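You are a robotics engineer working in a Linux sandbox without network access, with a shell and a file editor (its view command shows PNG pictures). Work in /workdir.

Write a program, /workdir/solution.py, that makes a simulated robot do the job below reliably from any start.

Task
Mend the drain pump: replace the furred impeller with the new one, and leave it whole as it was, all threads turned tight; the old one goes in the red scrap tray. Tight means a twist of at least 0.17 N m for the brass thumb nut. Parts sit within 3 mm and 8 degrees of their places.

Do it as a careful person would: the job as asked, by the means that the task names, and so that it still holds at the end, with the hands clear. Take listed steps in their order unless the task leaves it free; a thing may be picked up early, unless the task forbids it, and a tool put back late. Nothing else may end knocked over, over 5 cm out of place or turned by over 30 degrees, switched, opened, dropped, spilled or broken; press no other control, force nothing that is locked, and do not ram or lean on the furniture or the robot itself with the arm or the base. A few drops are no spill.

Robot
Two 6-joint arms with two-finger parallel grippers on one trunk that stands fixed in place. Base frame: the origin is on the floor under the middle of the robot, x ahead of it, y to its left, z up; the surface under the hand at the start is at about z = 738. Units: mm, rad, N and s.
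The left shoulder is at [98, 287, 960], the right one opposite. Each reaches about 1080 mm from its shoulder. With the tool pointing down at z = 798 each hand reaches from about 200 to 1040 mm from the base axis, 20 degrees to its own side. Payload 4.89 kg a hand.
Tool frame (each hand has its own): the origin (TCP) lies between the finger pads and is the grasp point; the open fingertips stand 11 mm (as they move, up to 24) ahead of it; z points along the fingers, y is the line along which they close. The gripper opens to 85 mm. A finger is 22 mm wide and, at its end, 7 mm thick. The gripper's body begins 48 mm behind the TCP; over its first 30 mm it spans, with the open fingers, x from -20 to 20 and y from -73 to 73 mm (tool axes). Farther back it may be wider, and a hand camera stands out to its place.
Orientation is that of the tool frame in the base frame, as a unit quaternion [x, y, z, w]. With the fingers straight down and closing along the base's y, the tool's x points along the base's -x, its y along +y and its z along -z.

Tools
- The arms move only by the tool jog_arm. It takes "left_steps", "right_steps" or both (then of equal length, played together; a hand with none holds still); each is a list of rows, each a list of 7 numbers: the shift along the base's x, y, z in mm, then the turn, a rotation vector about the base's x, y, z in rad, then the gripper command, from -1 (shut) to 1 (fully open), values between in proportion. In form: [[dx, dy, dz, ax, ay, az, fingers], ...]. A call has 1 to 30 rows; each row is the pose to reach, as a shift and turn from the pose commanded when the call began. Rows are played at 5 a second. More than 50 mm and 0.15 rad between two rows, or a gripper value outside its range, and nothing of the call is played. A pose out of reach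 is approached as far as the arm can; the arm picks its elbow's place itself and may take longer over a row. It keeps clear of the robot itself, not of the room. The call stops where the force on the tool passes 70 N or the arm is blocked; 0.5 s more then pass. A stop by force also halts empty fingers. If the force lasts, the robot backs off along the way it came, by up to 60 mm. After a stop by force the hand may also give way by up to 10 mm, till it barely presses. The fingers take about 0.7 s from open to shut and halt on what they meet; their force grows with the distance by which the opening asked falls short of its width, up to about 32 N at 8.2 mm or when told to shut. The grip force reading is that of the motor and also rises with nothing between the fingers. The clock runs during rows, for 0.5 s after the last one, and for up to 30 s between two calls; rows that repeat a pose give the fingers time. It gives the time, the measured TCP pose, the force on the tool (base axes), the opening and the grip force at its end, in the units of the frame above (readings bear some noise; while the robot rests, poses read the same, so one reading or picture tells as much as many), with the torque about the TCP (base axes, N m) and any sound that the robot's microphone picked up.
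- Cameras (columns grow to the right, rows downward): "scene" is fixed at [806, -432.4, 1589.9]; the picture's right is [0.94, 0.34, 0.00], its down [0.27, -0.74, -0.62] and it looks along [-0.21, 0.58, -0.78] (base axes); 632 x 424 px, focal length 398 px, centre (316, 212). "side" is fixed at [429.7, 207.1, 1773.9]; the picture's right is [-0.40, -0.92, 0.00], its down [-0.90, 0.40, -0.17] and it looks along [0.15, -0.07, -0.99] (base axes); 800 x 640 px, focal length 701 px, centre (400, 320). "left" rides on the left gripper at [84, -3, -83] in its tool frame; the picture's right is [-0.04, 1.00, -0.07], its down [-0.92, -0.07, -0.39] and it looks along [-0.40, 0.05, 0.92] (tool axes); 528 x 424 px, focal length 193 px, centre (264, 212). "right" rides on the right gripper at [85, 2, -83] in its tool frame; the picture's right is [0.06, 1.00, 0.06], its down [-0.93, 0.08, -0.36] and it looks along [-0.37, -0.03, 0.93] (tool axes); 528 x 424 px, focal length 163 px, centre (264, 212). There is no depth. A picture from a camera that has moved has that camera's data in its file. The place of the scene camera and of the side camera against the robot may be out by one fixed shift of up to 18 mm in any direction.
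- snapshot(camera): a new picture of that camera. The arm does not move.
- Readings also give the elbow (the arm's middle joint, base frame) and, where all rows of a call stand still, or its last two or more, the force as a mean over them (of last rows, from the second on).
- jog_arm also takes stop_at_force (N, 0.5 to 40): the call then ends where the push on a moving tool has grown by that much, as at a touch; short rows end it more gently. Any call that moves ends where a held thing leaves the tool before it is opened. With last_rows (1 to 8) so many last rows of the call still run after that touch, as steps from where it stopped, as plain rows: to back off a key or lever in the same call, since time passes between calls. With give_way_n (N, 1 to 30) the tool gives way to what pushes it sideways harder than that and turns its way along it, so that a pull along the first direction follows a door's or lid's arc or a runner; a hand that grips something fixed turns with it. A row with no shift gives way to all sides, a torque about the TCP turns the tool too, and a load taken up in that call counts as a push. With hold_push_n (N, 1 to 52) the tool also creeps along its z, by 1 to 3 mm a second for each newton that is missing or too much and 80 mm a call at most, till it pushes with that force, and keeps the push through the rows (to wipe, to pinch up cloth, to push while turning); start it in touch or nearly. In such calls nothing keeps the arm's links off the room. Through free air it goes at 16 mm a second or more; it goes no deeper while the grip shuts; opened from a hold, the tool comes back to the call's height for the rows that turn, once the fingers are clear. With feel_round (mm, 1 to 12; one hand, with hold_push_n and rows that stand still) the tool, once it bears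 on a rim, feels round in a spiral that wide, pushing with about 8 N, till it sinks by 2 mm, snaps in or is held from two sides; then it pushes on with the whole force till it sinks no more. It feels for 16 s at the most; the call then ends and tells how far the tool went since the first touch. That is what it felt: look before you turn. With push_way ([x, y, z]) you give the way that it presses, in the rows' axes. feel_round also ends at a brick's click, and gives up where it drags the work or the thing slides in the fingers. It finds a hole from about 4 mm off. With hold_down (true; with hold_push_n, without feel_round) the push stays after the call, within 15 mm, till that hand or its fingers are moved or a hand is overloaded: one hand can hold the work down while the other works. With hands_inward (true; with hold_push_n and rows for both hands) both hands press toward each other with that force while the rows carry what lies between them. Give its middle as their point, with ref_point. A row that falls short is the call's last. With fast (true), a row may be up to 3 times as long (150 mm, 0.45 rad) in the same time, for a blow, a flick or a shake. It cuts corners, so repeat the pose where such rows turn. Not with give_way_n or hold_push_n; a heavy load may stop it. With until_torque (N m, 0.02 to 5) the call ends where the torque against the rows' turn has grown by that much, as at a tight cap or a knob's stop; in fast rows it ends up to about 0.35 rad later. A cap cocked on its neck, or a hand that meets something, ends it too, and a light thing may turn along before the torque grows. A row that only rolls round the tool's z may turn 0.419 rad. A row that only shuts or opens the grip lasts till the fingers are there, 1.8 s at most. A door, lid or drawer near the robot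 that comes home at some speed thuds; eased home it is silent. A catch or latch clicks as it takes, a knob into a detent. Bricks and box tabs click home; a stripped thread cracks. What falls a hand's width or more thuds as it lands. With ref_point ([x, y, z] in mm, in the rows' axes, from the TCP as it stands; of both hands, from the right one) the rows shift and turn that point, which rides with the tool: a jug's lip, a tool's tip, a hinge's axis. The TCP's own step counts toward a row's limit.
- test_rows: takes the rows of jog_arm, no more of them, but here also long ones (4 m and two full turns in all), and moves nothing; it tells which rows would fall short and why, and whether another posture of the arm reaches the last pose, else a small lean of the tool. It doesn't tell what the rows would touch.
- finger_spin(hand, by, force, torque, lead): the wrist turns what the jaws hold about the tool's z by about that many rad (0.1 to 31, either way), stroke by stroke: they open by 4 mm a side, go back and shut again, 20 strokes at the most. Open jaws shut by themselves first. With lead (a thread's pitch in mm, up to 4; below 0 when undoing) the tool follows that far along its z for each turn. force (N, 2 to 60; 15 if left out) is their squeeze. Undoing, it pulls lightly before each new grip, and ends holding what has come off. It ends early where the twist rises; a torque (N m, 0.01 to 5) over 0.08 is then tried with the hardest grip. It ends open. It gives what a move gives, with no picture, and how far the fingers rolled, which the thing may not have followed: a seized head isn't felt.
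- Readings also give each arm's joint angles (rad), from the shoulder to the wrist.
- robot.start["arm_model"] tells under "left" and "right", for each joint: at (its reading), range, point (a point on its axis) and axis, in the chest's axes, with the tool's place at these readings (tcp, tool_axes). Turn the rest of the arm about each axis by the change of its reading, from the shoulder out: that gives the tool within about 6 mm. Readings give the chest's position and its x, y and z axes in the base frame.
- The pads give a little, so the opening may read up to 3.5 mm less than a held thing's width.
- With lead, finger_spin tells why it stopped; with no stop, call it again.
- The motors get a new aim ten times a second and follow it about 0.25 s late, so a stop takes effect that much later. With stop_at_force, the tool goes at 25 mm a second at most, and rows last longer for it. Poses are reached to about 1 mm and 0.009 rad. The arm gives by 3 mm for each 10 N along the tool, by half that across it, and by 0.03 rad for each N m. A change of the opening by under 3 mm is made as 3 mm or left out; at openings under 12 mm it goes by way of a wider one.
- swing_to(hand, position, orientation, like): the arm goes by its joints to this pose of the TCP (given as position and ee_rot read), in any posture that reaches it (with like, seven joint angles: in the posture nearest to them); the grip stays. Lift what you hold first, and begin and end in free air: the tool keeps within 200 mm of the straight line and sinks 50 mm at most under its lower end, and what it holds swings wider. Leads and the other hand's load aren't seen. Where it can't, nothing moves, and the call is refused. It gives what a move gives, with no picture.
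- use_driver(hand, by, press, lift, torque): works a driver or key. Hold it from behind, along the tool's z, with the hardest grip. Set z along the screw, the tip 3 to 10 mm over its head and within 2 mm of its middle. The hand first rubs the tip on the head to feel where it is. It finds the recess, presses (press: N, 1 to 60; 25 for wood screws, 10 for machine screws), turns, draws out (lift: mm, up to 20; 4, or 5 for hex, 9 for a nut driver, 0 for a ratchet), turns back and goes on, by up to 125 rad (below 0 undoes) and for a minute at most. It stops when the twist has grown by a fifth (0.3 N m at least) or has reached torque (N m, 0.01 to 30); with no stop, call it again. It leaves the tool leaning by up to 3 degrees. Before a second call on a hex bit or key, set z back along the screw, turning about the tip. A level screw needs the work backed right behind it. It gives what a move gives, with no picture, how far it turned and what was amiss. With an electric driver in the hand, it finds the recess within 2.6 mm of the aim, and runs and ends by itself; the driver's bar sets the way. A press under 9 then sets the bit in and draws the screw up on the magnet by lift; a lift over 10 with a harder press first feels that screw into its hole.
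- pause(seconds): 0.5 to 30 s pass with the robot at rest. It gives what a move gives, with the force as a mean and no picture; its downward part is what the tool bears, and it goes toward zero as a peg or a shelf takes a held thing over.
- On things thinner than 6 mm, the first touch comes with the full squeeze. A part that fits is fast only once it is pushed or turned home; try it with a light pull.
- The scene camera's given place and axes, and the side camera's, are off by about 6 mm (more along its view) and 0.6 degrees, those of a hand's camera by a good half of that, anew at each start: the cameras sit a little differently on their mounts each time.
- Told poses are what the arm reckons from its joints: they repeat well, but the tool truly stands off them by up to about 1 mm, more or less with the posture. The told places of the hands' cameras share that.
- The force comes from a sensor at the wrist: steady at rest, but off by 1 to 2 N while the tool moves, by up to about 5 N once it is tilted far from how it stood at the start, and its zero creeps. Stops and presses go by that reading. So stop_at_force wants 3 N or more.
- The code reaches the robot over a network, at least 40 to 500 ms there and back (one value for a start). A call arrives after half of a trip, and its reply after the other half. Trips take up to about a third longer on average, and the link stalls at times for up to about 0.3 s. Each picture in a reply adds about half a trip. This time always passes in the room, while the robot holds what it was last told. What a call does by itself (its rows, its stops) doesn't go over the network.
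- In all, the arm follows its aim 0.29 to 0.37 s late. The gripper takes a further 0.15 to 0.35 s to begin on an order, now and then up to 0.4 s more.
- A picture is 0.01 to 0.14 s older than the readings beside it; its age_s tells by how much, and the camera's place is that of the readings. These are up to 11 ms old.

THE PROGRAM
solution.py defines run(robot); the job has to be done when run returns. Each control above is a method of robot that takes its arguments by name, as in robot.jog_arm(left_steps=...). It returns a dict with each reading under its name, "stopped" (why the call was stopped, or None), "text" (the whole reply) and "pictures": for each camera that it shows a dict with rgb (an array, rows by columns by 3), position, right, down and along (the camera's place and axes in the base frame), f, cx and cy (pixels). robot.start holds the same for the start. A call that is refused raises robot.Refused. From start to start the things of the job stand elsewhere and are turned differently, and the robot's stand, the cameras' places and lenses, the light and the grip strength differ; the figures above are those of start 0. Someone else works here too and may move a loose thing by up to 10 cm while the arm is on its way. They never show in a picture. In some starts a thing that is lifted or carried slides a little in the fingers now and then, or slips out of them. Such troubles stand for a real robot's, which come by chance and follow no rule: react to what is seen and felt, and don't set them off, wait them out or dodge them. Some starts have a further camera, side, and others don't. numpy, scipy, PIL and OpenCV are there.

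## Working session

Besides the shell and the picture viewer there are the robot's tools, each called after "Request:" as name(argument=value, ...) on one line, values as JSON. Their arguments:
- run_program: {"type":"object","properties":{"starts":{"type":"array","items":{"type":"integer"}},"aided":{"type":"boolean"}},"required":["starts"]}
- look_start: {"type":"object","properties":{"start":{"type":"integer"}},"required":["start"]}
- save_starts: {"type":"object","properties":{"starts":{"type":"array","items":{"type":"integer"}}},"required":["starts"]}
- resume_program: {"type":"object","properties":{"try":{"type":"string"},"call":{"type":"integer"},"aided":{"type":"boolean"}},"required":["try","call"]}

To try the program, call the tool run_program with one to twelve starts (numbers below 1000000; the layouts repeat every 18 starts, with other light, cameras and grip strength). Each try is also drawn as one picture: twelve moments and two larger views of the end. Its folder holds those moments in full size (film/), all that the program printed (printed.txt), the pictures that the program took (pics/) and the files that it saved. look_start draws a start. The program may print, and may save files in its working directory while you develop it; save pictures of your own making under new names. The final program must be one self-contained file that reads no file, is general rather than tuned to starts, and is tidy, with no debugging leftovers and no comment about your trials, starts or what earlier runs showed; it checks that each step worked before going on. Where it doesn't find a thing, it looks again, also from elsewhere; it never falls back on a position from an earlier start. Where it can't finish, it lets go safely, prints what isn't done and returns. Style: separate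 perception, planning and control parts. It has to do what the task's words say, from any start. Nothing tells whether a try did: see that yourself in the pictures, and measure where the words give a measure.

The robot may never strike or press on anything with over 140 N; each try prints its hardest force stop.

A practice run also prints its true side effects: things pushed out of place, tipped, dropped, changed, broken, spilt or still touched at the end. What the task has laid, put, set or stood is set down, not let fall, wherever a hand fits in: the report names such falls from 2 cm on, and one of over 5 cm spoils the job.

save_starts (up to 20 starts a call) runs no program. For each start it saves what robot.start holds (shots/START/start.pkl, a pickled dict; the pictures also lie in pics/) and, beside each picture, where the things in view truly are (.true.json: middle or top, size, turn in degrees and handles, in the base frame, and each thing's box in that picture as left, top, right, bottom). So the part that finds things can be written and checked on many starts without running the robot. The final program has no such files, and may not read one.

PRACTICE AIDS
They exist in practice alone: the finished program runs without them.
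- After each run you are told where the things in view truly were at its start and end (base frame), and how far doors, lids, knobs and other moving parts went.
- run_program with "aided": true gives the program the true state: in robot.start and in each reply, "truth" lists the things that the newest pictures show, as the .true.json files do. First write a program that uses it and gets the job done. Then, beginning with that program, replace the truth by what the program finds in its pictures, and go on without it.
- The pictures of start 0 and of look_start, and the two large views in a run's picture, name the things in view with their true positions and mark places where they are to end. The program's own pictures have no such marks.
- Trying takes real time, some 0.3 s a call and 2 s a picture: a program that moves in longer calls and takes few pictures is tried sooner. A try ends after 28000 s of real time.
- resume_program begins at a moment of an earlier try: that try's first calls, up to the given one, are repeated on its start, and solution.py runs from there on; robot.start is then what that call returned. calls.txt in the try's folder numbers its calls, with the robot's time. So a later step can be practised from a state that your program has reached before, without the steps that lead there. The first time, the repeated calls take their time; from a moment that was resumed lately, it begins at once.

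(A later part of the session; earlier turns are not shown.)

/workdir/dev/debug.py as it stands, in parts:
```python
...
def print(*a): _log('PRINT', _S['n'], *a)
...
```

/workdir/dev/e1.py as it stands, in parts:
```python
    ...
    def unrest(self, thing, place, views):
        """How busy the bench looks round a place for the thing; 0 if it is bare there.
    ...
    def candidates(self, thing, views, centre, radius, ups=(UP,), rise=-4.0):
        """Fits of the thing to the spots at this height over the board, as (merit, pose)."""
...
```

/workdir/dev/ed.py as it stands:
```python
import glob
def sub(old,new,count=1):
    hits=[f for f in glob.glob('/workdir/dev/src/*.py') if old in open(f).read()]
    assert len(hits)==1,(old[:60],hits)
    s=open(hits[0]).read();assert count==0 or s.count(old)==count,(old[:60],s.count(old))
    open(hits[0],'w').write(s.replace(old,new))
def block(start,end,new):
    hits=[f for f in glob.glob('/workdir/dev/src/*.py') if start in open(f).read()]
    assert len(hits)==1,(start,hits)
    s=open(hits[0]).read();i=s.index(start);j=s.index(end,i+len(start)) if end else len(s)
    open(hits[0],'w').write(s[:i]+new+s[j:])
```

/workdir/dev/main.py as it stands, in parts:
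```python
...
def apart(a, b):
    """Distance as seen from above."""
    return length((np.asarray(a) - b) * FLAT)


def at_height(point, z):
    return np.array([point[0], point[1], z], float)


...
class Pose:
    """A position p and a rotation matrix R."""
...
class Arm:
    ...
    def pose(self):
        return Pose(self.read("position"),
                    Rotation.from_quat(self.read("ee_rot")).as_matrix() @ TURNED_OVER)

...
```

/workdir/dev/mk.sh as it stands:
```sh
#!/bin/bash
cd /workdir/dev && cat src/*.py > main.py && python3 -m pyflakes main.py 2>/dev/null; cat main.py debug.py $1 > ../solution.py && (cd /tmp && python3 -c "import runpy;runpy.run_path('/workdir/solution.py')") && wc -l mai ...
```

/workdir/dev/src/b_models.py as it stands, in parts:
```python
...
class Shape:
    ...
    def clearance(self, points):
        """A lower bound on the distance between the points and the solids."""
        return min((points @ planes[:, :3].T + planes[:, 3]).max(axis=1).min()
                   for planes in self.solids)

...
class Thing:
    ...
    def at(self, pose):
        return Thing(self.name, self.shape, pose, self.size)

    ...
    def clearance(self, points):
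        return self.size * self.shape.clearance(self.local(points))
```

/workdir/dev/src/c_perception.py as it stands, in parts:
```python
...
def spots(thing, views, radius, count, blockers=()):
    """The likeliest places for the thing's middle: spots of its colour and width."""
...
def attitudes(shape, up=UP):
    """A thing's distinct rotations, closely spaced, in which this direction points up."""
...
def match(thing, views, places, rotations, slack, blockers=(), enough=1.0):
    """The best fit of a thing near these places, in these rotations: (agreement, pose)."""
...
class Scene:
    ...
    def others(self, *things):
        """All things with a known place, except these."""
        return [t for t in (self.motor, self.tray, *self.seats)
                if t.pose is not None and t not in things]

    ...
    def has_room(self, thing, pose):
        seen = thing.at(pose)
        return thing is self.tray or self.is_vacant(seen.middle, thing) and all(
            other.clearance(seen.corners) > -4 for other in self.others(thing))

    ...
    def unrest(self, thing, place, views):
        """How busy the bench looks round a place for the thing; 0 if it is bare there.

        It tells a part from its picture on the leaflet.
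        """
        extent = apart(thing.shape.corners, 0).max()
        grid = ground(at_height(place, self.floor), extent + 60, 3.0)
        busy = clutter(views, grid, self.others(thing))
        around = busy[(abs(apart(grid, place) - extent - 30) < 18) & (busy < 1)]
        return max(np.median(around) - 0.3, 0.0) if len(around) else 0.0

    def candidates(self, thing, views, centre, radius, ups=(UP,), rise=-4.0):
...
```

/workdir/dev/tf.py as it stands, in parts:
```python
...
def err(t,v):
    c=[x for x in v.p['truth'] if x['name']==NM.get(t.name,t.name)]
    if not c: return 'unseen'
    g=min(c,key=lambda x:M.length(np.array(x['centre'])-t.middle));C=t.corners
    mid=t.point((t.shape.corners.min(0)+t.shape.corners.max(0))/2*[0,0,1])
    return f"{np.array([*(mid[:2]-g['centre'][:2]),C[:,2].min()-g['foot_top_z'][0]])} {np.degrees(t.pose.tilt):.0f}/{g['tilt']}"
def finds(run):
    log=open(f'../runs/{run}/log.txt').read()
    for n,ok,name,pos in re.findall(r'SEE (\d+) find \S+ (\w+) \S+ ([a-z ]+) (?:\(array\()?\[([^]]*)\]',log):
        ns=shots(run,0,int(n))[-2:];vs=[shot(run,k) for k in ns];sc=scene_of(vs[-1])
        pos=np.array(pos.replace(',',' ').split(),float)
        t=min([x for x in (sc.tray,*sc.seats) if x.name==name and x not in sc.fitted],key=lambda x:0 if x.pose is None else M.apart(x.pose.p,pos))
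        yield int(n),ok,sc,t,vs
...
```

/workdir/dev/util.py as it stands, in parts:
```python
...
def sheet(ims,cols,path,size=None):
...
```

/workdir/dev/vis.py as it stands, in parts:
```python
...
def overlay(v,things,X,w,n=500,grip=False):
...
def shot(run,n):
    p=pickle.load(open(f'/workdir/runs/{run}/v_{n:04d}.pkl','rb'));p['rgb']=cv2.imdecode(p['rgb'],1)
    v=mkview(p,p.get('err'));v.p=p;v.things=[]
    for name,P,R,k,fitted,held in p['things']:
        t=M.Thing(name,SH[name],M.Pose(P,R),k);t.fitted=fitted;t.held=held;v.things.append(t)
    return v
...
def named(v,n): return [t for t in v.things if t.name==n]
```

View /workdir/dev/a.png

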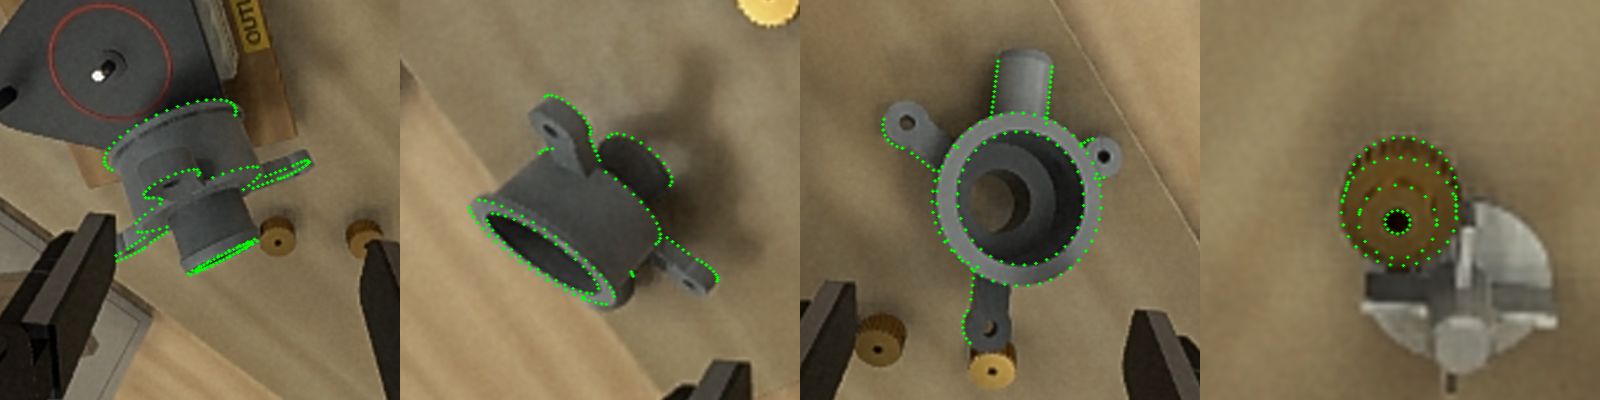

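```bash
cd /workdir/dev; (python3 tf.py 019_start3 019_start9 019_start16 > o1.txt &  python3 tf.py 019_start7 019_start11 018_start4 019_start5 > o2.txt; wait); cat o1.txt o2.txt | cut -c1-75 | paste - - | column -t -s$'\t'; ./mk.sh
```

```text
1964 main.pybash: column: command not found
```

```bash
cd /workdir/dev; cat o1.txt o2.txt | cut -c1-75 | awk '{$6="";print}' | paste - - 
```

```text
t3 33 crap tray T  0.6s 0.94 0.16 [ -0.6 0.3 -13.5] 0/0	t9 33 crap tray T  0.8s 0.90 0.03 [ 1.9 -0.9 -13.8] 0/0
t9 41 impeller T True  0.63 0.01 [0.1 0.4 2.7] 32/32	t9 319 crap tray T  1.1s 0.74 0.05 [ 0.6 -0.9 -13.6] 0/0
t9 329 crap tray T  1.1s 0.90 0.04 [ 1. -1.3 -13.9] 0/0	t9 329 impeller T False 
t9 333 impeller T True  0.63 0.01 [ 0.3 -0.4 3.4] 27/29	t9 380 housing T True  0.79 0.05 [-0. 0.1 -1.3] 0/0
t9 428 thumb nut T  0.3s 0.90 0.06 [-0.4 -0.4 -0.9] 0/0	t9 451 thumb nut T  0.4s 0.89 0.06 [ 0.1 -0.6 -0.6] 0/0
t9 497 thumb nut T  0.4s 0.90 0.05 [-0.3 0.1 -1.1] 0/0	t9 526 thumb nut T  0.5s 0.88 0.05 [-0.3 -0.6 -0.9] 0/0
t9 554 thumb nut T  0.5s 0.89 0.06 [ 0.2 -0.5 -0.7] 0/0	t9 897 crap tray T  0.6s 0.90 0.05 [ 1.8 -1.3 -14. ] 0/0
t9 897 impeller T False 	16 33 crap tray T  0.8s 0.91 0.10 [ -0.1 -0.4 -12.7] 0/0
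16 41 impeller T True  0.73 0.03 [ 0.1 -0.5 1. ] 0/0	16 268 crap tray T  0.7s 0.77 0.06 [ -0.2 1.6 -10.9] 0/0
16 278 crap tray T  0.8s 0.91 0.02 [ -0.3 1.5 -10.5] 0/0	16 278 impeller T True  0.68 0.14 [-0. -0.1 -0.3] 0/0
16 282 impeller T True  0.72 0.03 [ 0.5 -0.3 0.4] 0/0	16 321 housing T True  0.78 0.13 [ 0.7 -0.9 -1.9] 0/0
16 369 thumb nut T  0.3s 0.89 0.04 [ 0.1 -1. 1.5] 0/0	16 407 thumb nut T  0.4s 0.89 0.05 [-0.1 -0.4 0.9] 0/0
16 435 thumb nut T  0.3s 0.88 0.05 [ 0.2 -0.8 1.9] 0/0	t7 33 crap tray T  0.8s 0.95 0.11 [ 0.5 0.8 -13.9] 0/0
11 33 crap tray T  0.6s 0.95 0.02 [ -2.9 -0.9 -11.8] 0/0	t4 376 thumb nut T  0.4s 0.89 0.05 [-0.6 -0.1 -1.2] 0/0
t4 417 thumb nut T  0.4s 0.90 0.06 [ 0.1 -0.2 -0.7] 0/0	t4 457 thumb nut T  0.4s 0.90 0.05 [-0.5 -0.4 -0.8] 0/0
t5 33 crap tray T  0.4s 0.93 0.02 [ -1.9 -2. -11.6] 0/0	t5 41 impeller T True  0.71 0.05 [-0.6 -0.7 0.5] 0/0
t5 163 thumb nut T  0.4s 0.77 0.09 [ 1.2 -0.4 0.2] 0/0	t5 167 thumb nut T  1.3s
t5 250 thumb nut T  0.4s 0.89 0.05 [0.6 0. 0.1] 0/0	t5 254 thumb nut T  0.4s 0.88 0.06 [-0.8 -0.1 0.2] 0/0
t5 277 thumb nut T  0.3s 0.91 0.06 [-0.2 -0.3 1. ] 0/0	t5 281 thumb nut T  0.4s 0.88 0.05 [ 0. -0.6 -0.7] 0/0
t5 351 crap tray T  0.7s 0.78 0.03 [ -1.6 -1.3 -11.6] 0/0	t5 361 crap tray T  0.5s 0.94 0.02 [ -1.5 -1.4 -11.7] 0/0
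t5 361 impeller T True  0.67 0.10 [-0.3 0.1 -1.3] 0/0	t5 365 impeller T True  0.68 0.05 [-0.3 -0.5 0.3] 0/0
t5 421 housing T True  0.82 0.05 [-0. -0.3 0. ] 0/0	t5 469 thumb nut T  0.4s 0.87 0.07 [ 0.1 -0.7 0.6] 0/0
t5 473 thumb nut T  0.4s 0.89 0.06 [-1. 0.6 0.6] 0/0	t5 529 thumb nut T  0.3s 0.88 0.05 [ 0.2 -0.1 -0.2] 0/0
t5 559 thumb nut T  0.3s 0.87 0.07 [ 0.4 -0.4 0.2] 0/0	t5 563 thumb nut T  0.3s 0.89 0.05 [ 0.1 -0.1 -0.8] 0/0
t5 591 thumb nut T  8.2s 0.77 0.06 [ 0.2 -0.6 0. ] 178/180	t5 595 thumb nut T  7.9s 0.81 0.03 [ 0.2 -0.6 -0.2] 178/180
t5 624 thumb nut T  7.1s	t5 628 thumb nut F  7.2s 0.57 0.09 [10.3 9. 4.2] 54/180
t5 639 thumb nut T  2.6s 0.80 0.07 [-0.3 -0.3 5.6] 47/47	t5 682 thumb nut T  6.8s 0.61 0.07 [-0.4 1.8 2.5] 0/90
t5 686 thumb nut T  7.0s 0.56 0.06 [-0.2 -0. 4.6] 0/90	t5 710 thumb nut T  6.4s 0.60 0.08 [-0.1 1.9 2.4] 0/90
t5 714 thumb nut T  7.1s 0.57 0.06 [ 0.8 -0.8 4.7] 89/90	t5 738 thumb nut T  6.5s 0.61 0.08 [-1.1 1.7 2.4] 0/90
t5 742 thumb nut T  8.1s 0.55 0.07 [-1.1 0.6 3.9] 0/90	t5 766 thumb nut T  7.5s 0.59 0.10 [-0.8 1.4 2. ] 0/90
```

```bash
cd /workdir/dev; cat > t3.py <<'E'
from tf import *
import glob,os
for d in sorted(glob.glob('../runs/01[3-9]_*'))+glob.glob('../runs/02*'):
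  run=os.path.basename(d)
  try: F=[f for f in finds(run) if f[3].name=='furred impeller']
  except Exception as e: print(run,'x',str(e)[:30]);continue
  for n,ok,sc,t,vs in F[:2]:
    g=[x for x in vs[-1].p['truth'] if x['name']==t.name]
    if not g: continue
    P=np.array(g[0]['centre'])
    c=sc.candidates(t,vs,sc.tray.pose.p,M.TRAY_HALF)
    print(run,n,'unrest %.2f'%sc.unrest(t,P,vs),[('%.2f'%m,int(M.apart(p.p,P))) for m,p in c])
E
python3 t3.py
```

```text
014_start1 257 unrest 0.00 [('0.71', 0), ('0.17', 74)]
014_start1 651 unrest 0.00 [('0.70', 0)]
015_start0 279 unrest 0.00 [('0.69', 0), ('0.14', 58), ('0.07', 38), ('0.16', 61)]
015_start0 603 unrest 0.00 [('0.69', 0), ('0.24', 62)]
015_start10 264 unrest 0.00 [('0.67', 0), ('0.17', 63), ('0.20', 43)]
015_start2 274 unrest 0.00 [('0.67', 0), ('0.17', 45), ('0.15', 59)]
015_start2 598 unrest 0.02 [('0.55', 1), ('0.09', 27), ('0.16', 44)]
015_start4 279 unrest 0.00 [('0.70', 0), ('0.33', 58)]
015_start4 740 unrest 0.00 [('0.70', 0)]
015_start6 269 unrest 0.00 [('0.66', 0), ('0.11', 57)]
015_start6 776 unrest 0.09 [('0.41', 0), ('0.13', 59), ('0.08', 55)]
019_start10 283 unrest 0.00 [('0.64', 0), ('0.21', 37)]
019_start10 770 unrest 0.00 [('0.67', 0), ('0.19', 42), ('0.16', 54), ('0.13', 40)]
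019_start16 278 unrest 0.00 [('0.68', 0), ('0.20', 61)]
019_start5 361 unrest 0.00 [('0.67', 0)]
019_start8 291 unrest 0.00 [('0.59', 1), ('0.12', 48), ('0.22', 57), ('0.10', 75)]
019_start8 849 unrest 0.00 [('0.58', 1), ('0.08', 48), ('0.20', 56), ('0.08', 44), ('0.14', 65)]
019_start9 329 unrest 0.34 []
019_start9 897 unrest 0.30 []
```

```bash
cd /workdir/dev; cat > e1.py <<'E'
from ed import *
sub('''        around = busy[(abs(apart(grid, place) - extent - 30) < 18) & (busy < 1)]
        return max(np.median(around) - 0.3, 0.0) if len(around) else 0.0
''','''        around = busy[abs(apart(grid, place) - extent - 30) < 18]
        return max(np.median(around * (around < 1)) - 0.3, 0.0)
''')
E
python3 e1.py; python3 t3.py | awk '{print $1,$2,$4,$5,$6}' | paste - - -; ./mk.sh
```

```text
014_start1 257 0.00 [('0.71', 0),	014_start1 651 0.00 [('0.70', 0)]	015_start0 279 0.00 [('0.69', 0),
015_start0 603 0.00 [('0.69', 0),	015_start10 264 0.00 [('0.67', 0),	015_start2 274 0.00 [('0.67', 0),
015_start2 598 0.00 [('0.67', 1),	015_start4 279 0.00 [('0.70', 0),	015_start4 740 0.00 [('0.70', 0)]
015_start6 269 0.00 [('0.66', 0),	015_start6 776 0.00 [('0.64', 0),	019_start10 283 0.00 [('0.64', 0),
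019_start10 770 0.00 [('0.67', 0),	019_start16 278 0.00 [('0.68', 0),	019_start5 361 0.00 [('0.67', 0)]
019_start8 291 0.00 [('0.59', 1),	019_start8 849 0.00 [('0.58', 1),	019_start9 329 0.00 [('0.64', 0)]
019_start9 897 0.00 [('0.65', 0)]		
1964 main.py
```

Request:
run_program(starts=[3,7,11,16,5,4,6,9,12,13,14,17], aided=true)

```text
start 3: the program ran to its end; ended at 1352 s after 734 calls; force stops 0; side effects: none; picture: runs/022_start3/film.png
truly, at the start (base frame, mm): pump motor middle [621.0, 129.0, 813.0], turned -111.0 degrees; pump housing middle [621.0, 129.0, 853.0], turned -111.0 degrees; new impeller middle [628.0, -12.0, 769.0], turned 112.0 degrees; brass thumb nut middle [666.0, 112.0, 866.0], turned -111.0 degrees; brass thumb nut middle [613.0, 177.0, 867.0], turned 20.0 degrees; brass thumb nut middle [583.0, 99.0, 868.0], turned 99.0 degrees; furred impeller middle [621.0, 129.0, 841.0], turned -111.0 degrees; drain scrap top [652.0, -152.0, 760.0], turned -48.0 degrees; drain pump work board middle [657.0, 173.0, 751.0], turned -85.0 degrees; red scrap tray middle [652.0, -152.0, 769.0], turned -48.0 degrees
truly, at the end (base frame, mm): pump motor middle [621.0, 131.0, 813.0], turned -110.0 degrees; pump housing middle [622.0, 131.0, 853.0], turned -110.0 degrees; new impeller middle [621.0, 131.0, 841.0], turned 160.0 degrees; brass thumb nut middle [667.0, 115.0, 866.0], turned -22.0 degrees; brass thumb nut middle [613.0, 179.0, 866.0], turned 60.0 degrees; brass thumb nut middle [584.0, 100.0, 866.0], turned -130.0 degrees; furred impeller middle [648.0, -146.0, 773.0], turned 42.0 degrees; drain scrap top [653.0, -152.0, 760.0], turned -48.0 degrees; yellow t-shirt middle [572.0, -499.0, 777.0], its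 own corners (two of the hem, then the upper outer ends) [[493.0, -507.0, 746.0], [565.0, -495.0, 746.0], [626.0, -594.0, 746.0], [514.0, -425.0, 746.0]], the middle of its top edge [657.0, -517.0, 750.0], 21% lying open; folded blue t-shirt middle [529.0, -787.0, 776.0], turned -86.0 degrees; folded white t-shirt middle [539.0, -783.0, 755.0], turned -88.0 degrees
734 done: new impeller fitted, pump closed and tight, old impeller in the tray

start 7: the program ran to its end; ended at 1608 s after 748 calls; force stops 0; side effects: none; picture: runs/022_start7/film.png
truly, at the start (base frame, mm): pump motor middle [702.0, 347.0, 808.0], turned -54.0 degrees; pump housing middle [702.0, 347.0, 847.0], turned -54.0 degrees; new impeller middle [578.0, 230.0, 765.0], turned 42.0 degrees; brass thumb nut middle [740.0, 375.0, 861.0], turned -127.0 degrees; brass thumb nut middle [658.0, 366.0, 861.0], turned 115.0 degrees; brass thumb nut middle [707.0, 300.0, 862.0], turned 158.0 degrees; furred impeller middle [702.0, 347.0, 836.0], turned -54.0 degrees; drain scrap top [688.0, -85.0, 757.0], turned 141.0 degrees; red scrap tray middle [688.0, -85.0, 766.0], turned 141.0 degrees
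truly, at the end (base frame, mm): pump motor middle [701.0, 348.0, 808.0], turned -52.0 degrees; pump housing middle [701.0, 348.0, 847.0], turned -52.0 degrees; new impeller middle [701.0, 348.0, 836.0], turned 38.0 degrees; brass thumb nut middle [739.0, 377.0, 860.0], turned -121.0 degrees; brass thumb nut middle [657.0, 366.0, 860.0], turned -130.0 degrees; brass thumb nut middle [707.0, 301.0, 860.0], turned -154.0 degrees; furred impeller middle [683.0, -80.0, 769.0], turned 61.0 degrees; drain scrap top [689.0, -84.0, 757.0], turned 141.0 degrees; yellow t-shirt middle [610.0, -435.0, 772.0], its own corners (two of the hem, then the upper outer ends) [[531.0, -441.0, 742.0], [603.0, -431.0, 742.0], [661.0, -532.0, 742.0], [554.0, -359.0, 742.0]], the middle of its top edge [694.0, -456.0, 746.0], 21% lying open; folded blue t-shirt middle [556.0, -722.0, 772.0], turned -88.0 degrees; folded white t-shirt middle [566.0, -717.0, 751.0], turned -90.0 degrees
367 setback: the thumb nut is no longer where it was seen
748 done: new impeller fitted, pump closed and tight, old impeller in the tray

start 11: the program ran to its end; ended at 1363 s after 750 calls; force stops 0; side effects: none; picture: runs/022_start11/film.png
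truly, at the start (base frame, mm): pump motor middle [722.0, 300.0, 816.0], turned -62.0 degrees; pump housing middle [722.0, 300.0, 857.0], turned -62.0 degrees; new impeller middle [575.0, 195.0, 771.0], turned 73.0 degrees; brass thumb nut middle [766.0, 323.0, 870.0], turned -61.0 degrees; brass thumb nut middle [679.0, 326.0, 872.0], turned -164.0 degrees; brass thumb nut middle [720.0, 250.0, 871.0], turned -58.0 degrees; furred impeller middle [722.0, 300.0, 845.0], turned -62.0 degrees; drain scrap top [691.0, -32.0, 762.0], turned 126.0 degrees; drain pump work board middle [706.0, 298.0, 752.0], turned -85.0 degrees; drain pump leaflet middle [981.0, 353.0, 879.0], turned -84.0 degrees; red scrap tray middle [691.0, -32.0, 771.0], turned 126.0 degrees
truly, at the end (base frame, mm): pump motor middle [720.0, 301.0, 816.0], turned -61.0 degrees; pump housing middle [720.0, 302.0, 857.0], turned -61.0 degrees; new impeller middle [720.0, 301.0, 845.0], turned 119.0 degrees; brass thumb nut middle [764.0, 326.0, 871.0], turned 174.0 degrees; brass thumb nut middle [677.0, 327.0, 871.0], turned 17.0 degrees; brass thumb nut middle [720.0, 251.0, 871.0], turned 154.0 degrees; furred impeller middle [684.0, -27.0, 775.0], turned 76.0 degrees; drain scrap top [691.0, -32.0, 762.0], turned 126.0 degrees; folded blue t-shirt middle [625.0, -637.0, 778.0], turned -83.0 degrees; folded white t-shirt middle [635.0, -632.0, 757.0], turned -85.0 degrees; yellow t-shirt middle [652.0, -347.0, 778.0], its own corners (two of the hem, then the upper outer ends) [[574.0, -360.0, 748.0], [645.0, -344.0, 748.0], [712.0, -440.0, 748.0], [589.0, -276.0, 748.0]], the middle of its top edge [738.0, -360.0, 752.0], 21% lying open
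739 setback: the furred impeller can't be found
750 done: new impeller fitted, pump closed and tight, old impeller in the tray

start 16: the program ran to its end; ended at 1977 s after 1075 calls; force stops 0; side effects: none; picture: runs/022_start16/film.png
truly, at the start (base frame, mm): pump motor middle [820.0, 144.0, 805.0], turned -49.0 degrees; pump housing middle [820.0, 144.0, 843.0], turned -49.0 degrees; new impeller middle [642.0, 137.0, 762.0], turned 105.0 degrees; brass thumb nut middle [855.0, 175.0, 856.0], turned 103.0 degrees; brass thumb nut middle [775.0, 159.0, 856.0], turned -27.0 degrees; brass thumb nut middle [829.0, 98.0, 857.0], turned 171.0 degrees; furred impeller middle [820.0, 144.0, 831.0], turned -49.0 degrees; drain scrap top [697.0, -166.0, 754.0], turned -18.0 degrees; red scrap tray middle [697.0, -166.0, 763.0], turned -18.0 degrees; yellow t-shirt middle [519.0, -527.0, 770.0], its own corners (two of the hem, then the upper outer ends) [[440.0, -514.0, 740.0], [513.0, -522.0, 739.0], [545.0, -634.0, 739.0], [482.0, -440.0, 739.0]], the middle of its top edge [595.0, -567.0, 743.0], 21% lying open; drain pump work board middle [795.0, 113.0, 744.0], turned -102.0 degrees
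truly, at the end (base frame, mm): pump motor middle [830.0, 130.0, 805.0], turned -68.0 degrees; pump housing middle [829.0, 131.0, 843.0], turned -69.0 degrees; new impeller middle [830.0, 130.0, 831.0], turned 112.0 degrees; brass thumb nut middle [873.0, 147.0, 856.0], turned 2.0 degrees; brass thumb nut middle [793.0, 159.0, 856.0], turned -80.0 degrees; brass thumb nut middle [823.0, 84.0, 856.0], turned 149.0 degrees; furred impeller middle [690.0, -152.0, 766.0], turned 63.0 degrees; drain scrap top [698.0, -165.0, 754.0], turned -18.0 degrees; yellow t-shirt middle [519.0, -527.0, 770.0], its own corners (two of the hem, then the upper outer ends) [[440.0, -514.0, 740.0], [513.0, -522.0, 739.0], [545.0, -634.0, 739.0], [482.0, -440.0, 739.0]], the middle of its top edge [595.0, -567.0, 743.0], 21% lying open; folded blue t-shirt middle [399.0, -793.0, 769.0], turned -101.0 degrees; folded white t-shirt middle [410.0, -792.0, 748.0], turned -104.0 degrees
274 setback: the furred impeller is not in the tray
711 setback: the thumb nut is no longer where it was seen
749 setback: the thumb nut is no longer where it was seen
808 setback: the thumb nut is no longer where it was seen
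866 setback: the thumb nut is no longer where it was seen
914 setback: the thumb nut is no longer where it was seen
962 setback: the thumb nut is no longer where it was seen
1021 setback: the thumb nut is no longer where it was seen
1069 setback: the thumb nut is no longer where it was seen
1075 not done: tighten the thumb nuts; put the pump back in its place; check the work

start 5: the program ran to its end; ended at 1938 s after 920 calls; force stops 0; side effects: none; picture: runs/022_start5/film.png
truly, at the start (base frame, mm): pump motor middle [713.0, 88.0, 803.0], turned -85.0 degrees; pump housing middle [713.0, 88.0, 842.0], turned -85.0 degrees; new impeller middle [601.0, 82.0, 759.0], turned -56.0 degrees; brass thumb nut middle [761.0, 92.0, 856.0], turned 34.0 degrees; brass thumb nut middle [685.0, 127.0, 855.0], turned -85.0 degrees; brass thumb nut middle [693.0, 44.0, 856.0], turned -139.0 degrees; furred impeller middle [713.0, 88.0, 830.0], turned -85.0 degrees; drain scrap top [762.0, -94.0, 750.0], turned 154.0 degrees; red scrap tray middle [762.0, -94.0, 759.0], turned 154.0 degrees; drain pump work board middle [744.0, 97.0, 740.0], turned -77.0 degrees
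truly, at the end (base frame, mm): pump motor middle [715.0, 88.0, 803.0], turned -85.0 degrees; pump housing middle [716.0, 87.0, 842.0], turned -85.0 degrees; new impeller middle [715.0, 88.0, 830.0], turned -86.0 degrees; brass thumb nut middle [763.0, 92.0, 855.0], turned -142.0 degrees; brass thumb nut middle [687.0, 128.0, 855.0], turned 93.0 degrees; brass thumb nut middle [694.0, 44.0, 855.0], turned 94.0 degrees; furred impeller middle [755.0, -91.0, 763.0], turned 67.0 degrees; drain scrap top [763.0, -94.0, 750.0], turned 154.0 degrees
299 setback: the furred impeller is not in the tray
330 setback: the furred impeller can't be found
356 setback: the fingers missed the furred impeller
375 setback: the hand can't get at the furred impeller
516 setback: the housing does not go on
920 done: new impeller fitted, pump closed and tight, old impeller in the tray

start 4: the program ran to its end; ended at 1376 s after 455 calls; force stops 0; side effects: none; picture: runs/022_start4/film.png
truly, at the start (base frame, mm): pump motor middle [748.0, -5.0, 801.0], turned -97.0 degrees; pump housing middle [748.0, -5.0, 841.0], turned -97.0 degrees; new impeller middle [571.0, 44.0, 752.0], turned -136.0 degrees; brass thumb nut middle [797.0, -11.0, 855.0], turned -97.0 degrees; brass thumb nut middle [728.0, 40.0, 855.0], turned -97.0 degrees; brass thumb nut middle [718.0, -45.0, 855.0], turned -97.0 degrees; furred impeller middle [748.0, -5.0, 829.0], turned -97.0 degrees; drain scrap top [680.0, -172.0, 747.0], turned -40.0 degrees; red scrap tray middle [680.0, -172.0, 756.0], turned -40.0 degrees
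truly, at the end (base frame, mm): pump motor middle [748.0, -5.0, 801.0], turned -97.0 degrees; pump housing middle [682.0, 256.0, 769.0], turned -74.0 degrees; new impeller middle [569.0, 44.0, 752.0], turned -137.0 degrees; brass thumb nut middle [735.0, 163.0, 752.0], turned -101.0 degrees; brass thumb nut middle [801.0, 181.0, 752.0], turned -132.0 degrees; brass thumb nut middle [640.0, 138.0, 752.0], turned -57.0 degrees; furred impeller middle [673.0, -167.0, 760.0], turned 45.0 degrees; drain scrap top [680.0, -172.0, 747.0], turned -40.0 degrees; yellow t-shirt middle [551.0, -623.0, 763.0], its own corners (two of the hem, then the upper outer ends) [[472.0, -622.0, 732.0], [545.0, -619.0, 732.0], [593.0, -725.0, 732.0], [503.0, -542.0, 732.0]], the middle of its top edge [633.0, -652.0, 736.0], 21% lying open
295 setback: the furred impeller is not in the tray
330 setback: the furred impeller can't be found
348 setback: the hand can't get at the furred impeller
374 setback: the fingers missed the furred impeller
397 setback: the furred impeller is no longer where it was seen
416 setback: the hand can't get at the furred impeller
434 setback: the hand can't get at the furred impeller
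452 setback: the hand can't get at the furred impeller
455 not done: put the furred impeller in the scrap tray; fit the new impeller; refit the housing; start thumb nut 1; start t

start 6: the program ran to its end; ended at 1260 s after 477 calls; force stops 0; side effects: none; picture: runs/022_start6/film.png
truly, at the start (base frame, mm): pump motor middle [879.0, 88.0, 808.0], turned -118.0 degrees; pump housing middle [879.0, 87.0, 848.0], turned -118.0 degrees; new impeller middle [712.0, 62.0, 763.0], turned 28.0 degrees; brass thumb nut middle [923.0, 64.0, 863.0], turned -52.0 degrees; brass thumb nut middle [877.0, 137.0, 864.0], turned 143.0 degrees; brass thumb nut middle [837.0, 61.0, 863.0], turned -153.0 degrees; furred impeller middle [879.0, 88.0, 837.0], turned -118.0 degrees; drain scrap top [844.0, -174.0, 754.0], turned -19.0 degrees; red scrap tray middle [844.0, -174.0, 763.0], turned -19.0 degrees; yellow t-shirt middle [769.0, -570.0, 770.0], its own corners (two of the hem, then the upper outer ends) [[691.0, -578.0, 740.0], [762.0, -566.0, 740.0], [823.0, -666.0, 740.0], [711.0, -495.0, 740.0]], the middle of its top edge [854.0, -588.0, 744.0], 21% lying open
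truly, at the end (base frame, mm): pump motor middle [825.0, 110.0, 808.0], turned -118.0 degrees; pump housing middle [855.0, 393.0, 777.0], turned -106.0 degrees; new impeller middle [711.0, 65.0, 763.0], turned 44.0 degrees; brass thumb nut middle [793.0, 307.0, 759.0], turned 72.0 degrees; brass thumb nut middle [765.0, 254.0, 759.0], turned -95.0 degrees; brass thumb nut middle [837.0, 266.0, 759.0], turned 7.0 degrees; furred impeller middle [839.0, -165.0, 767.0], turned 42.0 degrees; drain scrap top [844.0, -173.0, 754.0], turned -19.0 degrees
111 setback: the thumb nut slipped out of the fingers
299 setback: the furred impeller is not in the tray
313 setback: the hand can't get at the furred impeller
323 setback: the hand can't get at the furred impeller
358 setback: the furred impeller can't be found
414 setback: the fingers missed the furred impeller
437 setback: the furred impeller is no longer where it was seen
456 setback: the hand can't get at the furred impeller
474 setback: the hand can't get at the furred impeller
477 not done: put the furred impeller in the scrap tray; fit the new impeller; refit the housing; start thumb nut 1; start t

start 9: the program ran to its end; ended at 1871 s after 903 calls; force stops 0; side effects: none; picture: runs/022_start9/film.png
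truly, at the start (base frame, mm): pump motor middle [769.0, 114.0, 813.0], turned -111.0 degrees; pump housing middle [770.0, 114.0, 852.0], turned -111.0 degrees; new impeller middle [620.0, -5.0, 766.0], turned -145.0 degrees; brass thumb nut middle [814.0, 97.0, 866.0], turned -170.0 degrees; brass thumb nut middle [762.0, 161.0, 865.0], turned -111.0 degrees; brass thumb nut middle [733.0, 84.0, 866.0], turned -12.0 degrees; furred impeller middle [769.0, 114.0, 841.0], turned -111.0 degrees; drain scrap top [818.0, -132.0, 762.0], turned -86.0 degrees; red scrap tray middle [818.0, -132.0, 771.0], turned -86.0 degrees
truly, at the end (base frame, mm): pump motor middle [771.0, 115.0, 813.0], turned -111.0 degrees; pump housing middle [771.0, 114.0, 852.0], turned -110.0 degrees; new impeller middle [771.0, 115.0, 841.0], turned -23.0 degrees; brass thumb nut middle [815.0, 99.0, 865.0], turned 8.0 degrees; brass thumb nut middle [763.0, 162.0, 865.0], turned 94.0 degrees; brass thumb nut middle [734.0, 85.0, 865.0], turned -158.0 degrees; furred impeller middle [814.0, -127.0, 774.0], turned 30.0 degrees; drain scrap top [819.0, -131.0, 762.0], turned -86.0 degrees
292 setback: the furred impeller slipped out of the fingers
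475 setback: the thumb nut slipped out of the fingers
903 done: new impeller fitted, pump closed and tight, old impeller in the tray

start 12: the program ran to its end; ended at 1244 s after 457 calls; force stops 0; side effects: none; picture: runs/022_start12/film.png
truly, at the start (base frame, mm): pump motor middle [740.0, 179.0, 804.0], turned -114.0 degrees; pump housing middle [740.0, 179.0, 843.0], turned -114.0 degrees; new impeller middle [666.0, -108.0, 760.0], turned 69.0 degrees; brass thumb nut middle [784.0, 159.0, 856.0], turned -114.0 degrees; brass thumb nut middle [735.0, 228.0, 856.0], turned -114.0 degrees; brass thumb nut middle [701.0, 151.0, 857.0], turned 97.0 degrees; furred impeller middle [740.0, 179.0, 831.0], turned -114.0 degrees; drain scrap top [664.0, -223.0, 751.0], turned 70.0 degrees; red scrap tray middle [664.0, -223.0, 760.0], turned 70.0 degrees; drain pump work board middle [731.0, 86.0, 741.0], turned -94.0 degrees
truly, at the end (base frame, mm): pump motor middle [740.0, 180.0, 804.0], turned -114.0 degrees; pump housing middle [518.0, 401.0, 762.0], turned -91.0 degrees; new impeller middle [667.0, -108.0, 760.0], turned 69.0 degrees; brass thumb nut middle [740.0, 357.0, 756.0], turned -34.0 degrees; brass thumb nut middle [654.0, 322.0, 756.0], turned -89.0 degrees; brass thumb nut middle [791.0, 328.0, 756.0], turned -97.0 degrees; furred impeller middle [658.0, -215.0, 764.0], turned 40.0 degrees; drain scrap top [664.0, -223.0, 751.0], turned 70.0 degrees; yellow t-shirt middle [553.0, -533.0, 767.0], its own corners (two of the hem, then the upper outer ends) [[473.0, -531.0, 737.0], [546.0, -529.0, 737.0], [593.0, -636.0, 737.0], [505.0, -452.0, 737.0]], the middle of its top edge [634.0, -563.0, 740.0], 21%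 lying open; folded blue t-shirt middle [469.0, -813.0, 767.0], turned -94.0 degrees; folded white t-shirt middle [479.0, -810.0, 745.0], turned -97.0 degrees
275 setback: the furred impeller is not in the tray
306 setback: the furred impeller can't be found
352 setback: the fingers missed the furred impeller
375 setback: the furred impeller is no longer where it was seen
399 setback: the furred impeller is no longer where it was seen
418 setback: the hand can't get at the furred impeller
436 setback: the hand can't get at the furred impeller
454 setback: the hand can't get at the furred impeller
457 not done: put the furred impeller in the scrap tray; fit the new impeller; refit the housing; start thumb nut 1; start t

start 13: the program ran to its end; ended at 1497 s after 829 calls; force stops 0; side effects: none; picture: runs/022_start13/film.png
truly, at the start (base frame, mm): pump motor middle [689.0, 284.0, 818.0], turned -66.0 degrees; pump housing middle [689.0, 284.0, 858.0], turned -66.0 degrees; new impeller middle [556.0, 237.0, 773.0], turned -161.0 degrees; brass thumb nut middle [735.0, 305.0, 872.0], turned -66.0 degrees; brass thumb nut middle [649.0, 314.0, 872.0], turned -66.0 degrees; brass thumb nut middle [684.0, 235.0, 873.0], turned 170.0 degrees; furred impeller middle [689.0, 284.0, 847.0], turned -66.0 degrees; drain scrap top [723.0, -96.0, 764.0], turned -138.0 degrees; red scrap tray middle [723.0, -96.0, 773.0], turned -138.0 degrees; drain pump work board middle [689.0, 228.0, 754.0], turned -81.0 degrees
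truly, at the end (base frame, mm): pump motor middle [690.0, 286.0, 818.0], turned -66.0 degrees; pump housing middle [689.0, 287.0, 858.0], turned -66.0 degrees; new impeller middle [690.0, 286.0, 847.0], turned -157.0 degrees; brass thumb nut middle [735.0, 306.0, 872.0], turned -108.0 degrees; brass thumb nut middle [649.0, 315.0, 872.0], turned 107.0 degrees; brass thumb nut middle [685.0, 236.0, 872.0], turned 48.0 degrees; furred impeller middle [715.0, -91.0, 777.0], turned 77.0 degrees; drain scrap top [723.0, -95.0, 764.0], turned -138.0 degrees; folded blue t-shirt middle [696.0, -642.0, 779.0], turned -78.0 degrees; folded white t-shirt middle [705.0, -636.0, 758.0], turned -80.0 degrees
390 setback: the thumb nut slipped out of the fingers
829 done: new impeller fitted, pump closed and tight, old impeller in the tray

start 14: the program ran to its end; ended at 1416 s after 488 calls; force stops 0; side effects: none; picture: runs/022_start14/film.png
truly, at the start (base frame, mm): pump motor middle [751.0, 77.0, 806.0], turned -101.0 degrees; pump housing middle [752.0, 77.0, 846.0], turned -101.0 degrees; new impeller middle [643.0, 81.0, 762.0], turned 85.0 degrees; brass thumb nut middle [799.0, 68.0, 860.0], turned 96.0 degrees; brass thumb nut middle [735.0, 123.0, 860.0], turned 90.0 degrees; brass thumb nut middle [720.0, 40.0, 860.0], turned -45.0 degrees; furred impeller middle [751.0, 77.0, 834.0], turned -101.0 degrees; drain scrap top [748.0, -141.0, 753.0], turned 108.0 degrees; red scrap tray middle [748.0, -141.0, 762.0], turned 108.0 degrees
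truly, at the end (base frame, mm): pump motor middle [756.0, 79.0, 806.0], turned -101.0 degrees; pump housing middle [845.0, 395.0, 776.0], turned -75.0 degrees; new impeller middle [643.0, 81.0, 762.0], turned 85.0 degrees; brass thumb nut middle [721.0, 249.0, 758.0], turned 132.0 degrees; brass thumb nut middle [589.0, 269.0, 747.0], turned 165.0 degrees; brass thumb nut middle [783.0, 291.0, 758.0], turned 32.0 degrees; furred impeller middle [740.0, -134.0, 766.0], turned 43.0 degrees; drain scrap top [748.0, -141.0, 753.0], turned 108.0 degrees; yellow t-shirt middle [540.0, -521.0, 770.0], its own corners (two of the hem, then the upper outer ends) [[462.0, -508.0, 740.0], [534.0, -516.0, 740.0], [566.0, -628.0, 739.0], [504.0, -434.0, 739.0]], the middle of its top edge [617.0, -562.0, 743.0], 21% lying open; folded blue t-shirt middle [420.0, -787.0, 769.0], turned -102.0 degrees; folded white t-shirt middle [430.0, -785.0, 748.0], turned -104.0 degrees
275 setback: the furred impeller is not in the tray
306 setback: the furred impeller can't be found
324 setback: the hand can't get at the furred impeller
384 setback: the fingers missed the furred impeller
411 setback: the fingers missed the furred impeller
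434 setback: the furred impeller is no longer where it was seen
461 setback: the fingers missed the furred impeller
485 setback: the furred impeller is no longer where it was seen
488 not done: put the furred impeller in the scrap tray; fit the new impeller; refit the housing; start thumb nut 1; start t

start 17: the program ran to its end; ended at 1468 s after 800 calls; force stops 0; side effects: none; picture: runs/022_start17/film.png
truly, at the start (base frame, mm): pump motor middle [717.0, 39.0, 811.0], turned -83.0 degrees; pump housing middle [717.0, 39.0, 849.0], turned -83.0 degrees; new impeller middle [616.0, -198.0, 768.0], turned 172.0 degrees; brass thumb nut middle [764.0, 45.0, 862.0], turned -83.0 degrees; brass thumb nut middle [688.0, 76.0, 862.0], turned -83.0 degrees; brass thumb nut middle [699.0, -5.0, 863.0], turned 92.0 degrees; furred impeller middle [717.0, 39.0, 838.0], turned -83.0 degrees; drain scrap top [660.0, -311.0, 759.0], turned 137.0 degrees; red scrap tray middle [660.0, -311.0, 768.0], turned 137.0 degrees; drain pump work board middle [750.0, -6.0, 750.0], turned -103.0 degrees; yellow t-shirt middle [466.0, -635.0, 776.0], its own corners (two of the hem, then the upper outer ends) [[388.0, -621.0, 745.0], [461.0, -629.0, 745.0], [491.0, -742.0, 745.0], [431.0, -547.0, 745.0]], the middle of its top edge [542.0, -676.0, 749.0], 21% lying open
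truly, at the end (base frame, mm): pump motor middle [717.0, 40.0, 811.0], turned -82.0 degrees; pump housing middle [718.0, 40.0, 849.0], turned -82.0 degrees; new impeller middle [717.0, 40.0, 838.0], turned 173.0 degrees; brass thumb nut middle [764.0, 47.0, 862.0], turned -113.0 degrees; brass thumb nut middle [688.0, 77.0, 862.0], turned -79.0 degrees; brass thumb nut middle [700.0, -4.0, 862.0], turned -24.0 degrees; furred impeller middle [656.0, -304.0, 772.0], turned 45.0 degrees; drain scrap top [661.0, -310.0, 759.0], turned 137.0 degrees; yellow t-shirt middle [466.0, -635.0, 776.0], its own corners (two of the hem, then the upper outer ends) [[388.0, -621.0, 745.0], [461.0, -629.0, 745.0], [491.0, -742.0, 745.0], [431.0, -547.0, 745.0]], the middle of its top edge [542.0, -676.0, 749.0], 21% lying open
800 done: new impeller fitted, pump closed and tight, old impeller in the tray
```

```bash
cd /workdir/dev; cat > t3.py <<'E'
from tf import *
import glob,os
ims=[]
for d in sorted(glob.glob('../runs/022*')):
  run=os.path.basename(d)
  F=[f for f in finds(run) if f[3].name=='furred impeller']
  for n,ok,sc,t,vs in F[:1]:
    g=[x for x in vs[-1].p['truth'] if x['name']==t.name]
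    if not g: continue
    P=np.array(g[0]['centre'])
    guess=t.at(M.Pose(M.at_height(sc.tray.pose.p,sc.floor-4)))
    sp=M.spots(guess,vs,M.TRAY_HALF,8,sc.others(t))
    m,pose=M.match(guess,vs,[sp[0]],M.attitudes(t.shape),(5,5,5,0,0,.15),sc.others(t))
    print(run,n,ok,'unrest %.2f'%sc.unrest(t,P,vs),[int(M.apart(s,P)) for s in sp[:4]],'%.2f'%m,err(t.at(pose),vs[-1]),'room',sc.has_room(t,pose),'%.1f'%sc.tray.clearance(t.at(pose).corners),'z',round(pose.p[2]-sc.tray.pose.p[2],1),round(pose.p[2]-sc.floor,1))
    ims.append(overlay(vs[-1],[t.at(pose),sc.tray],P,80,300))
sheet(ims,6,'a.png')
E
python3 t3.py
```

```text
022_start11 279 True unrest 0.00 [3, 60, 57, 49] 0.71 [ 0.1 -0.  -1.4] 0/0 room True 6.7 z 10.7 3.9Traceback (most recent call last):
  File "/workdir/dev/t3.py", line 13, in <module>
    m,pose=M.match(guess,vs,[sp[0]],M.attitudes(t.shape),(5,5,5,0,0,.15),sc.others(t))
                             ~~^^^
IndexError: list index out of range
```

View /workdir/dev/a.png

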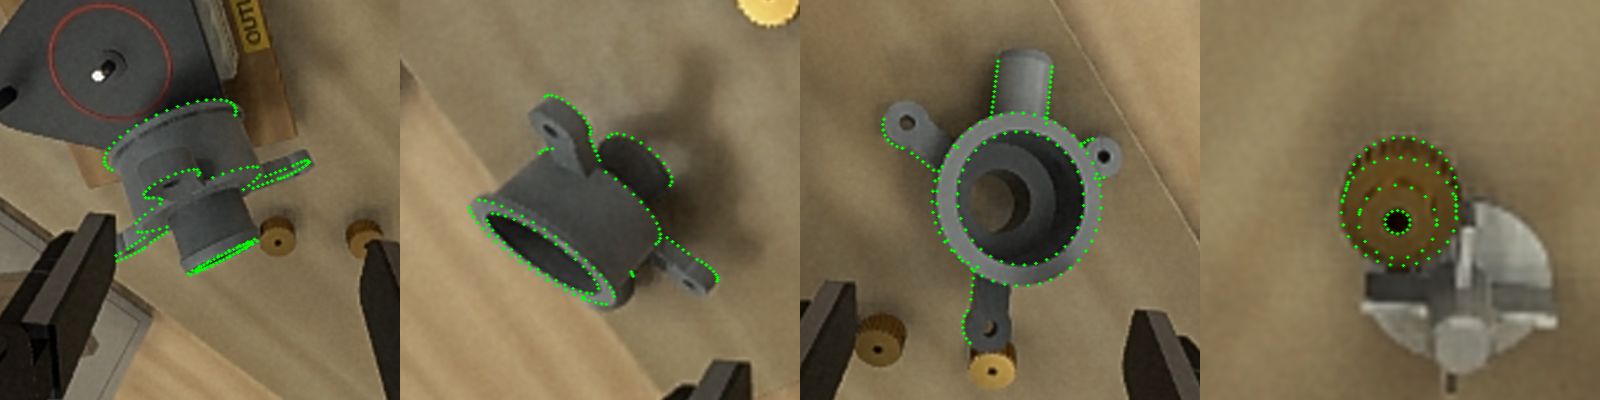

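```bash
cd /workdir/dev; for r in 022_start12 022_start4 022_start11 022_start3 019_start10; do grep -h "SEE.*find.*scrap tray" ../runs/$r/log.txt | head -3 | cut -c1-110; done; grep -n "TRAY" src_019/*.py | cut -c1-170; python3 - <<'E'
from vis import *
v=shot('022_start12',275)
for x in v.p['truth']:
    if 'scrap' in x['name'] or 'furred' in x['name'] or 'motor' in x['name']: print({k:x[k] for k in x if k in('name','centre','size','foot_top_z','top')})
print([(t.name,t.pose.p) for t in v.things])
t=named(v,'scrap tray')[0]
sheet([overlay(v,[],t.middle,90,500),overlay(v,[t],t.middle,90,500),overlay(shot('022_start12',273),[t],t.middle,90,500)],3,'a.png')
E
```

```text
SEE 34 find 0.4s True 0.94 scrap tray [ 663.9 -221.1  747.1] err [ -0.1   1.9 -10.9] yaw 0.3 tilt 0/0
SEE 265 find 0.6s True 0.92 scrap tray [ 664.4 -220.5  746.9] err [  0.4   2.5 -11.1] yaw 0.4 tilt 0/0
SEE 275 find 0.9s True 0.94 scrap tray [ 664.3 -220.8  747.6] err [  0.3   2.2 -10.4] yaw 0.3 tilt 0/0
SEE 34 find 0.3s True 0.94 scrap tray [ 678.2 -172.8  741.4] err [ -1.8  -0.8 -12.6] yaw 0.6 tilt 0/0
SEE 285 find 1.0s True 0.92 scrap tray [ 678.4 -173.   741.4] err [ -1.6  -1.  -12.6] yaw 0.5 tilt 0/0
SEE 295 find 0.7s True 0.95 scrap tray [ 678.7 -172.7  741.3] err [ -1.3  -0.7 -12.7] yaw 0.6 tilt 0/0
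SEE 34 find 0.3s True 0.95 scrap tray [688.2 -32.8 756.8] err [ -2.8  -0.8 -12.2] yaw -0.2 tilt 0/0
SEE 269 find 0.6s True 0.88 scrap tray [689.5 -33.3 749.9] err [ -1.5  -1.3 -19.1] yaw -0.7 tilt 0/0
SEE 279 find 0.6s True 0.95 scrap tray [690.1 -31.7 755.1] err [ -0.9   0.3 -13.9] yaw -0.9 tilt 0/0
SEE 34 find 0.3s True 0.93 scrap tray [ 651.3 -151.8  753.1] err [ -0.7   0.2 -13.9] yaw 0.3 tilt 0/0
SEE 270 find 1.0s True 0.92 scrap tray [ 651.4 -152.   752.7] err [ -0.6   0.  -14.3] yaw 0.3 tilt 0/0
SEE 280 find 0.9s True 0.94 scrap tray [ 651.4 -151.8  753.2] err [ -0.6   0.2 -13.8] yaw 0.4 tilt 0/0
SEE 33 find 0.3s True 0.93 scrap tray [ 592.2 -233.2  753.5] err [-0.8 -0.2 -3.5] yaw -0.8 tilt 0/0
SEE 273 find 0.9s True 0.92 scrap tray [ 591.4 -233.8  753.2] err [-1.6 -0.8 -3.8] yaw 0.1 tilt 0/0
SEE 283 find 0.7s True 0.94 scrap tray [ 591.5 -233.9  753.7] err [-1.5 -0.9 -3.3] yaw -0.1 tilt 0/0
src_019/b_models.py:52:TRAY_HALF = 55.0
src_019/b_models.py:53:TRAY_FLOOR = 4.0
src_019/b_models.py:54:TRAY_TOP = 26.0
src_019/b_models.py:216:    shape = Shape(RED, TRAY_HALF, TRAY_TOP / 2, period=np.pi / 2)
src_019/b_models.py:218:        wall = box((TRAY_HALF - 3, TRAY_HALF), (8 - TRAY_HALF, TRAY_HALF - 8), (0, TRAY_TOP))
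src_019/b_models.py:223:    shape.solid(box((-TRAY_HALF, TRAY_HALF), (-TRAY_HALF, TRAY_HALF), (0, TRAY_FLOOR)))
src_019/b_models.py:255:TRAY = tray_shape()
src_019/c_perception.py:235:        self.tray = Thing("scrap tray", TRAY)
src_019/f_job.py:430:        return (scene.find(scene.old, views, scene.tray.pose.p, TRAY_HALF)
src_019/f_job.py:431:                and abs(scene.tray.local(scene.old.middle)[:2]).max() < TRAY_HALF - DISC_RADIUS / 2)
src_019/f_job.py:442:        floor = scene.tray.point(TRAY_FLOOR * UP)
{'name': 'pump motor', 'centre': [740.0, 180.0, 804.0], 'size': [165.0, 136.0, 113.0], 'foot_top_z': [747.0, 860.0]}
{'name': 'furred impeller', 'centre': [658.0, -215.0, 764.0], 'size': [41.0, 41.0, 25.0], 'foot_top_z': [751.0, 776.0]}
{'name': 'drain scrap', 'top': [664.0, -223.0, 751.0], 'size': [104.0, 104.0]}
{'name': 'red scrap tray', 'centre': [664.0, -223.0, 760.0], 'size': [110.0, 110.0, 26.0], 'foot_top_z': [747.0, 773.0]}
[('pump', array([740.43, 180.22, 746.64])), ('scrap tray', array([ 664.4 , -220.54,  746.89])), ('housing', array([517.91, 400.86, 734.8 ])), ('furred impeller', array([ 659.04, -214.13,  752.61])), ('new impeller', array([ 666.77, -108.21,  747.8 ])), ('thumb nut', array([739.26, 356.99, 747.5 ])), ('thumb nut', array([653.52, 322.57, 746.29])), ('thumb nut', array([790.71, 328.07, 747.56]))]
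```

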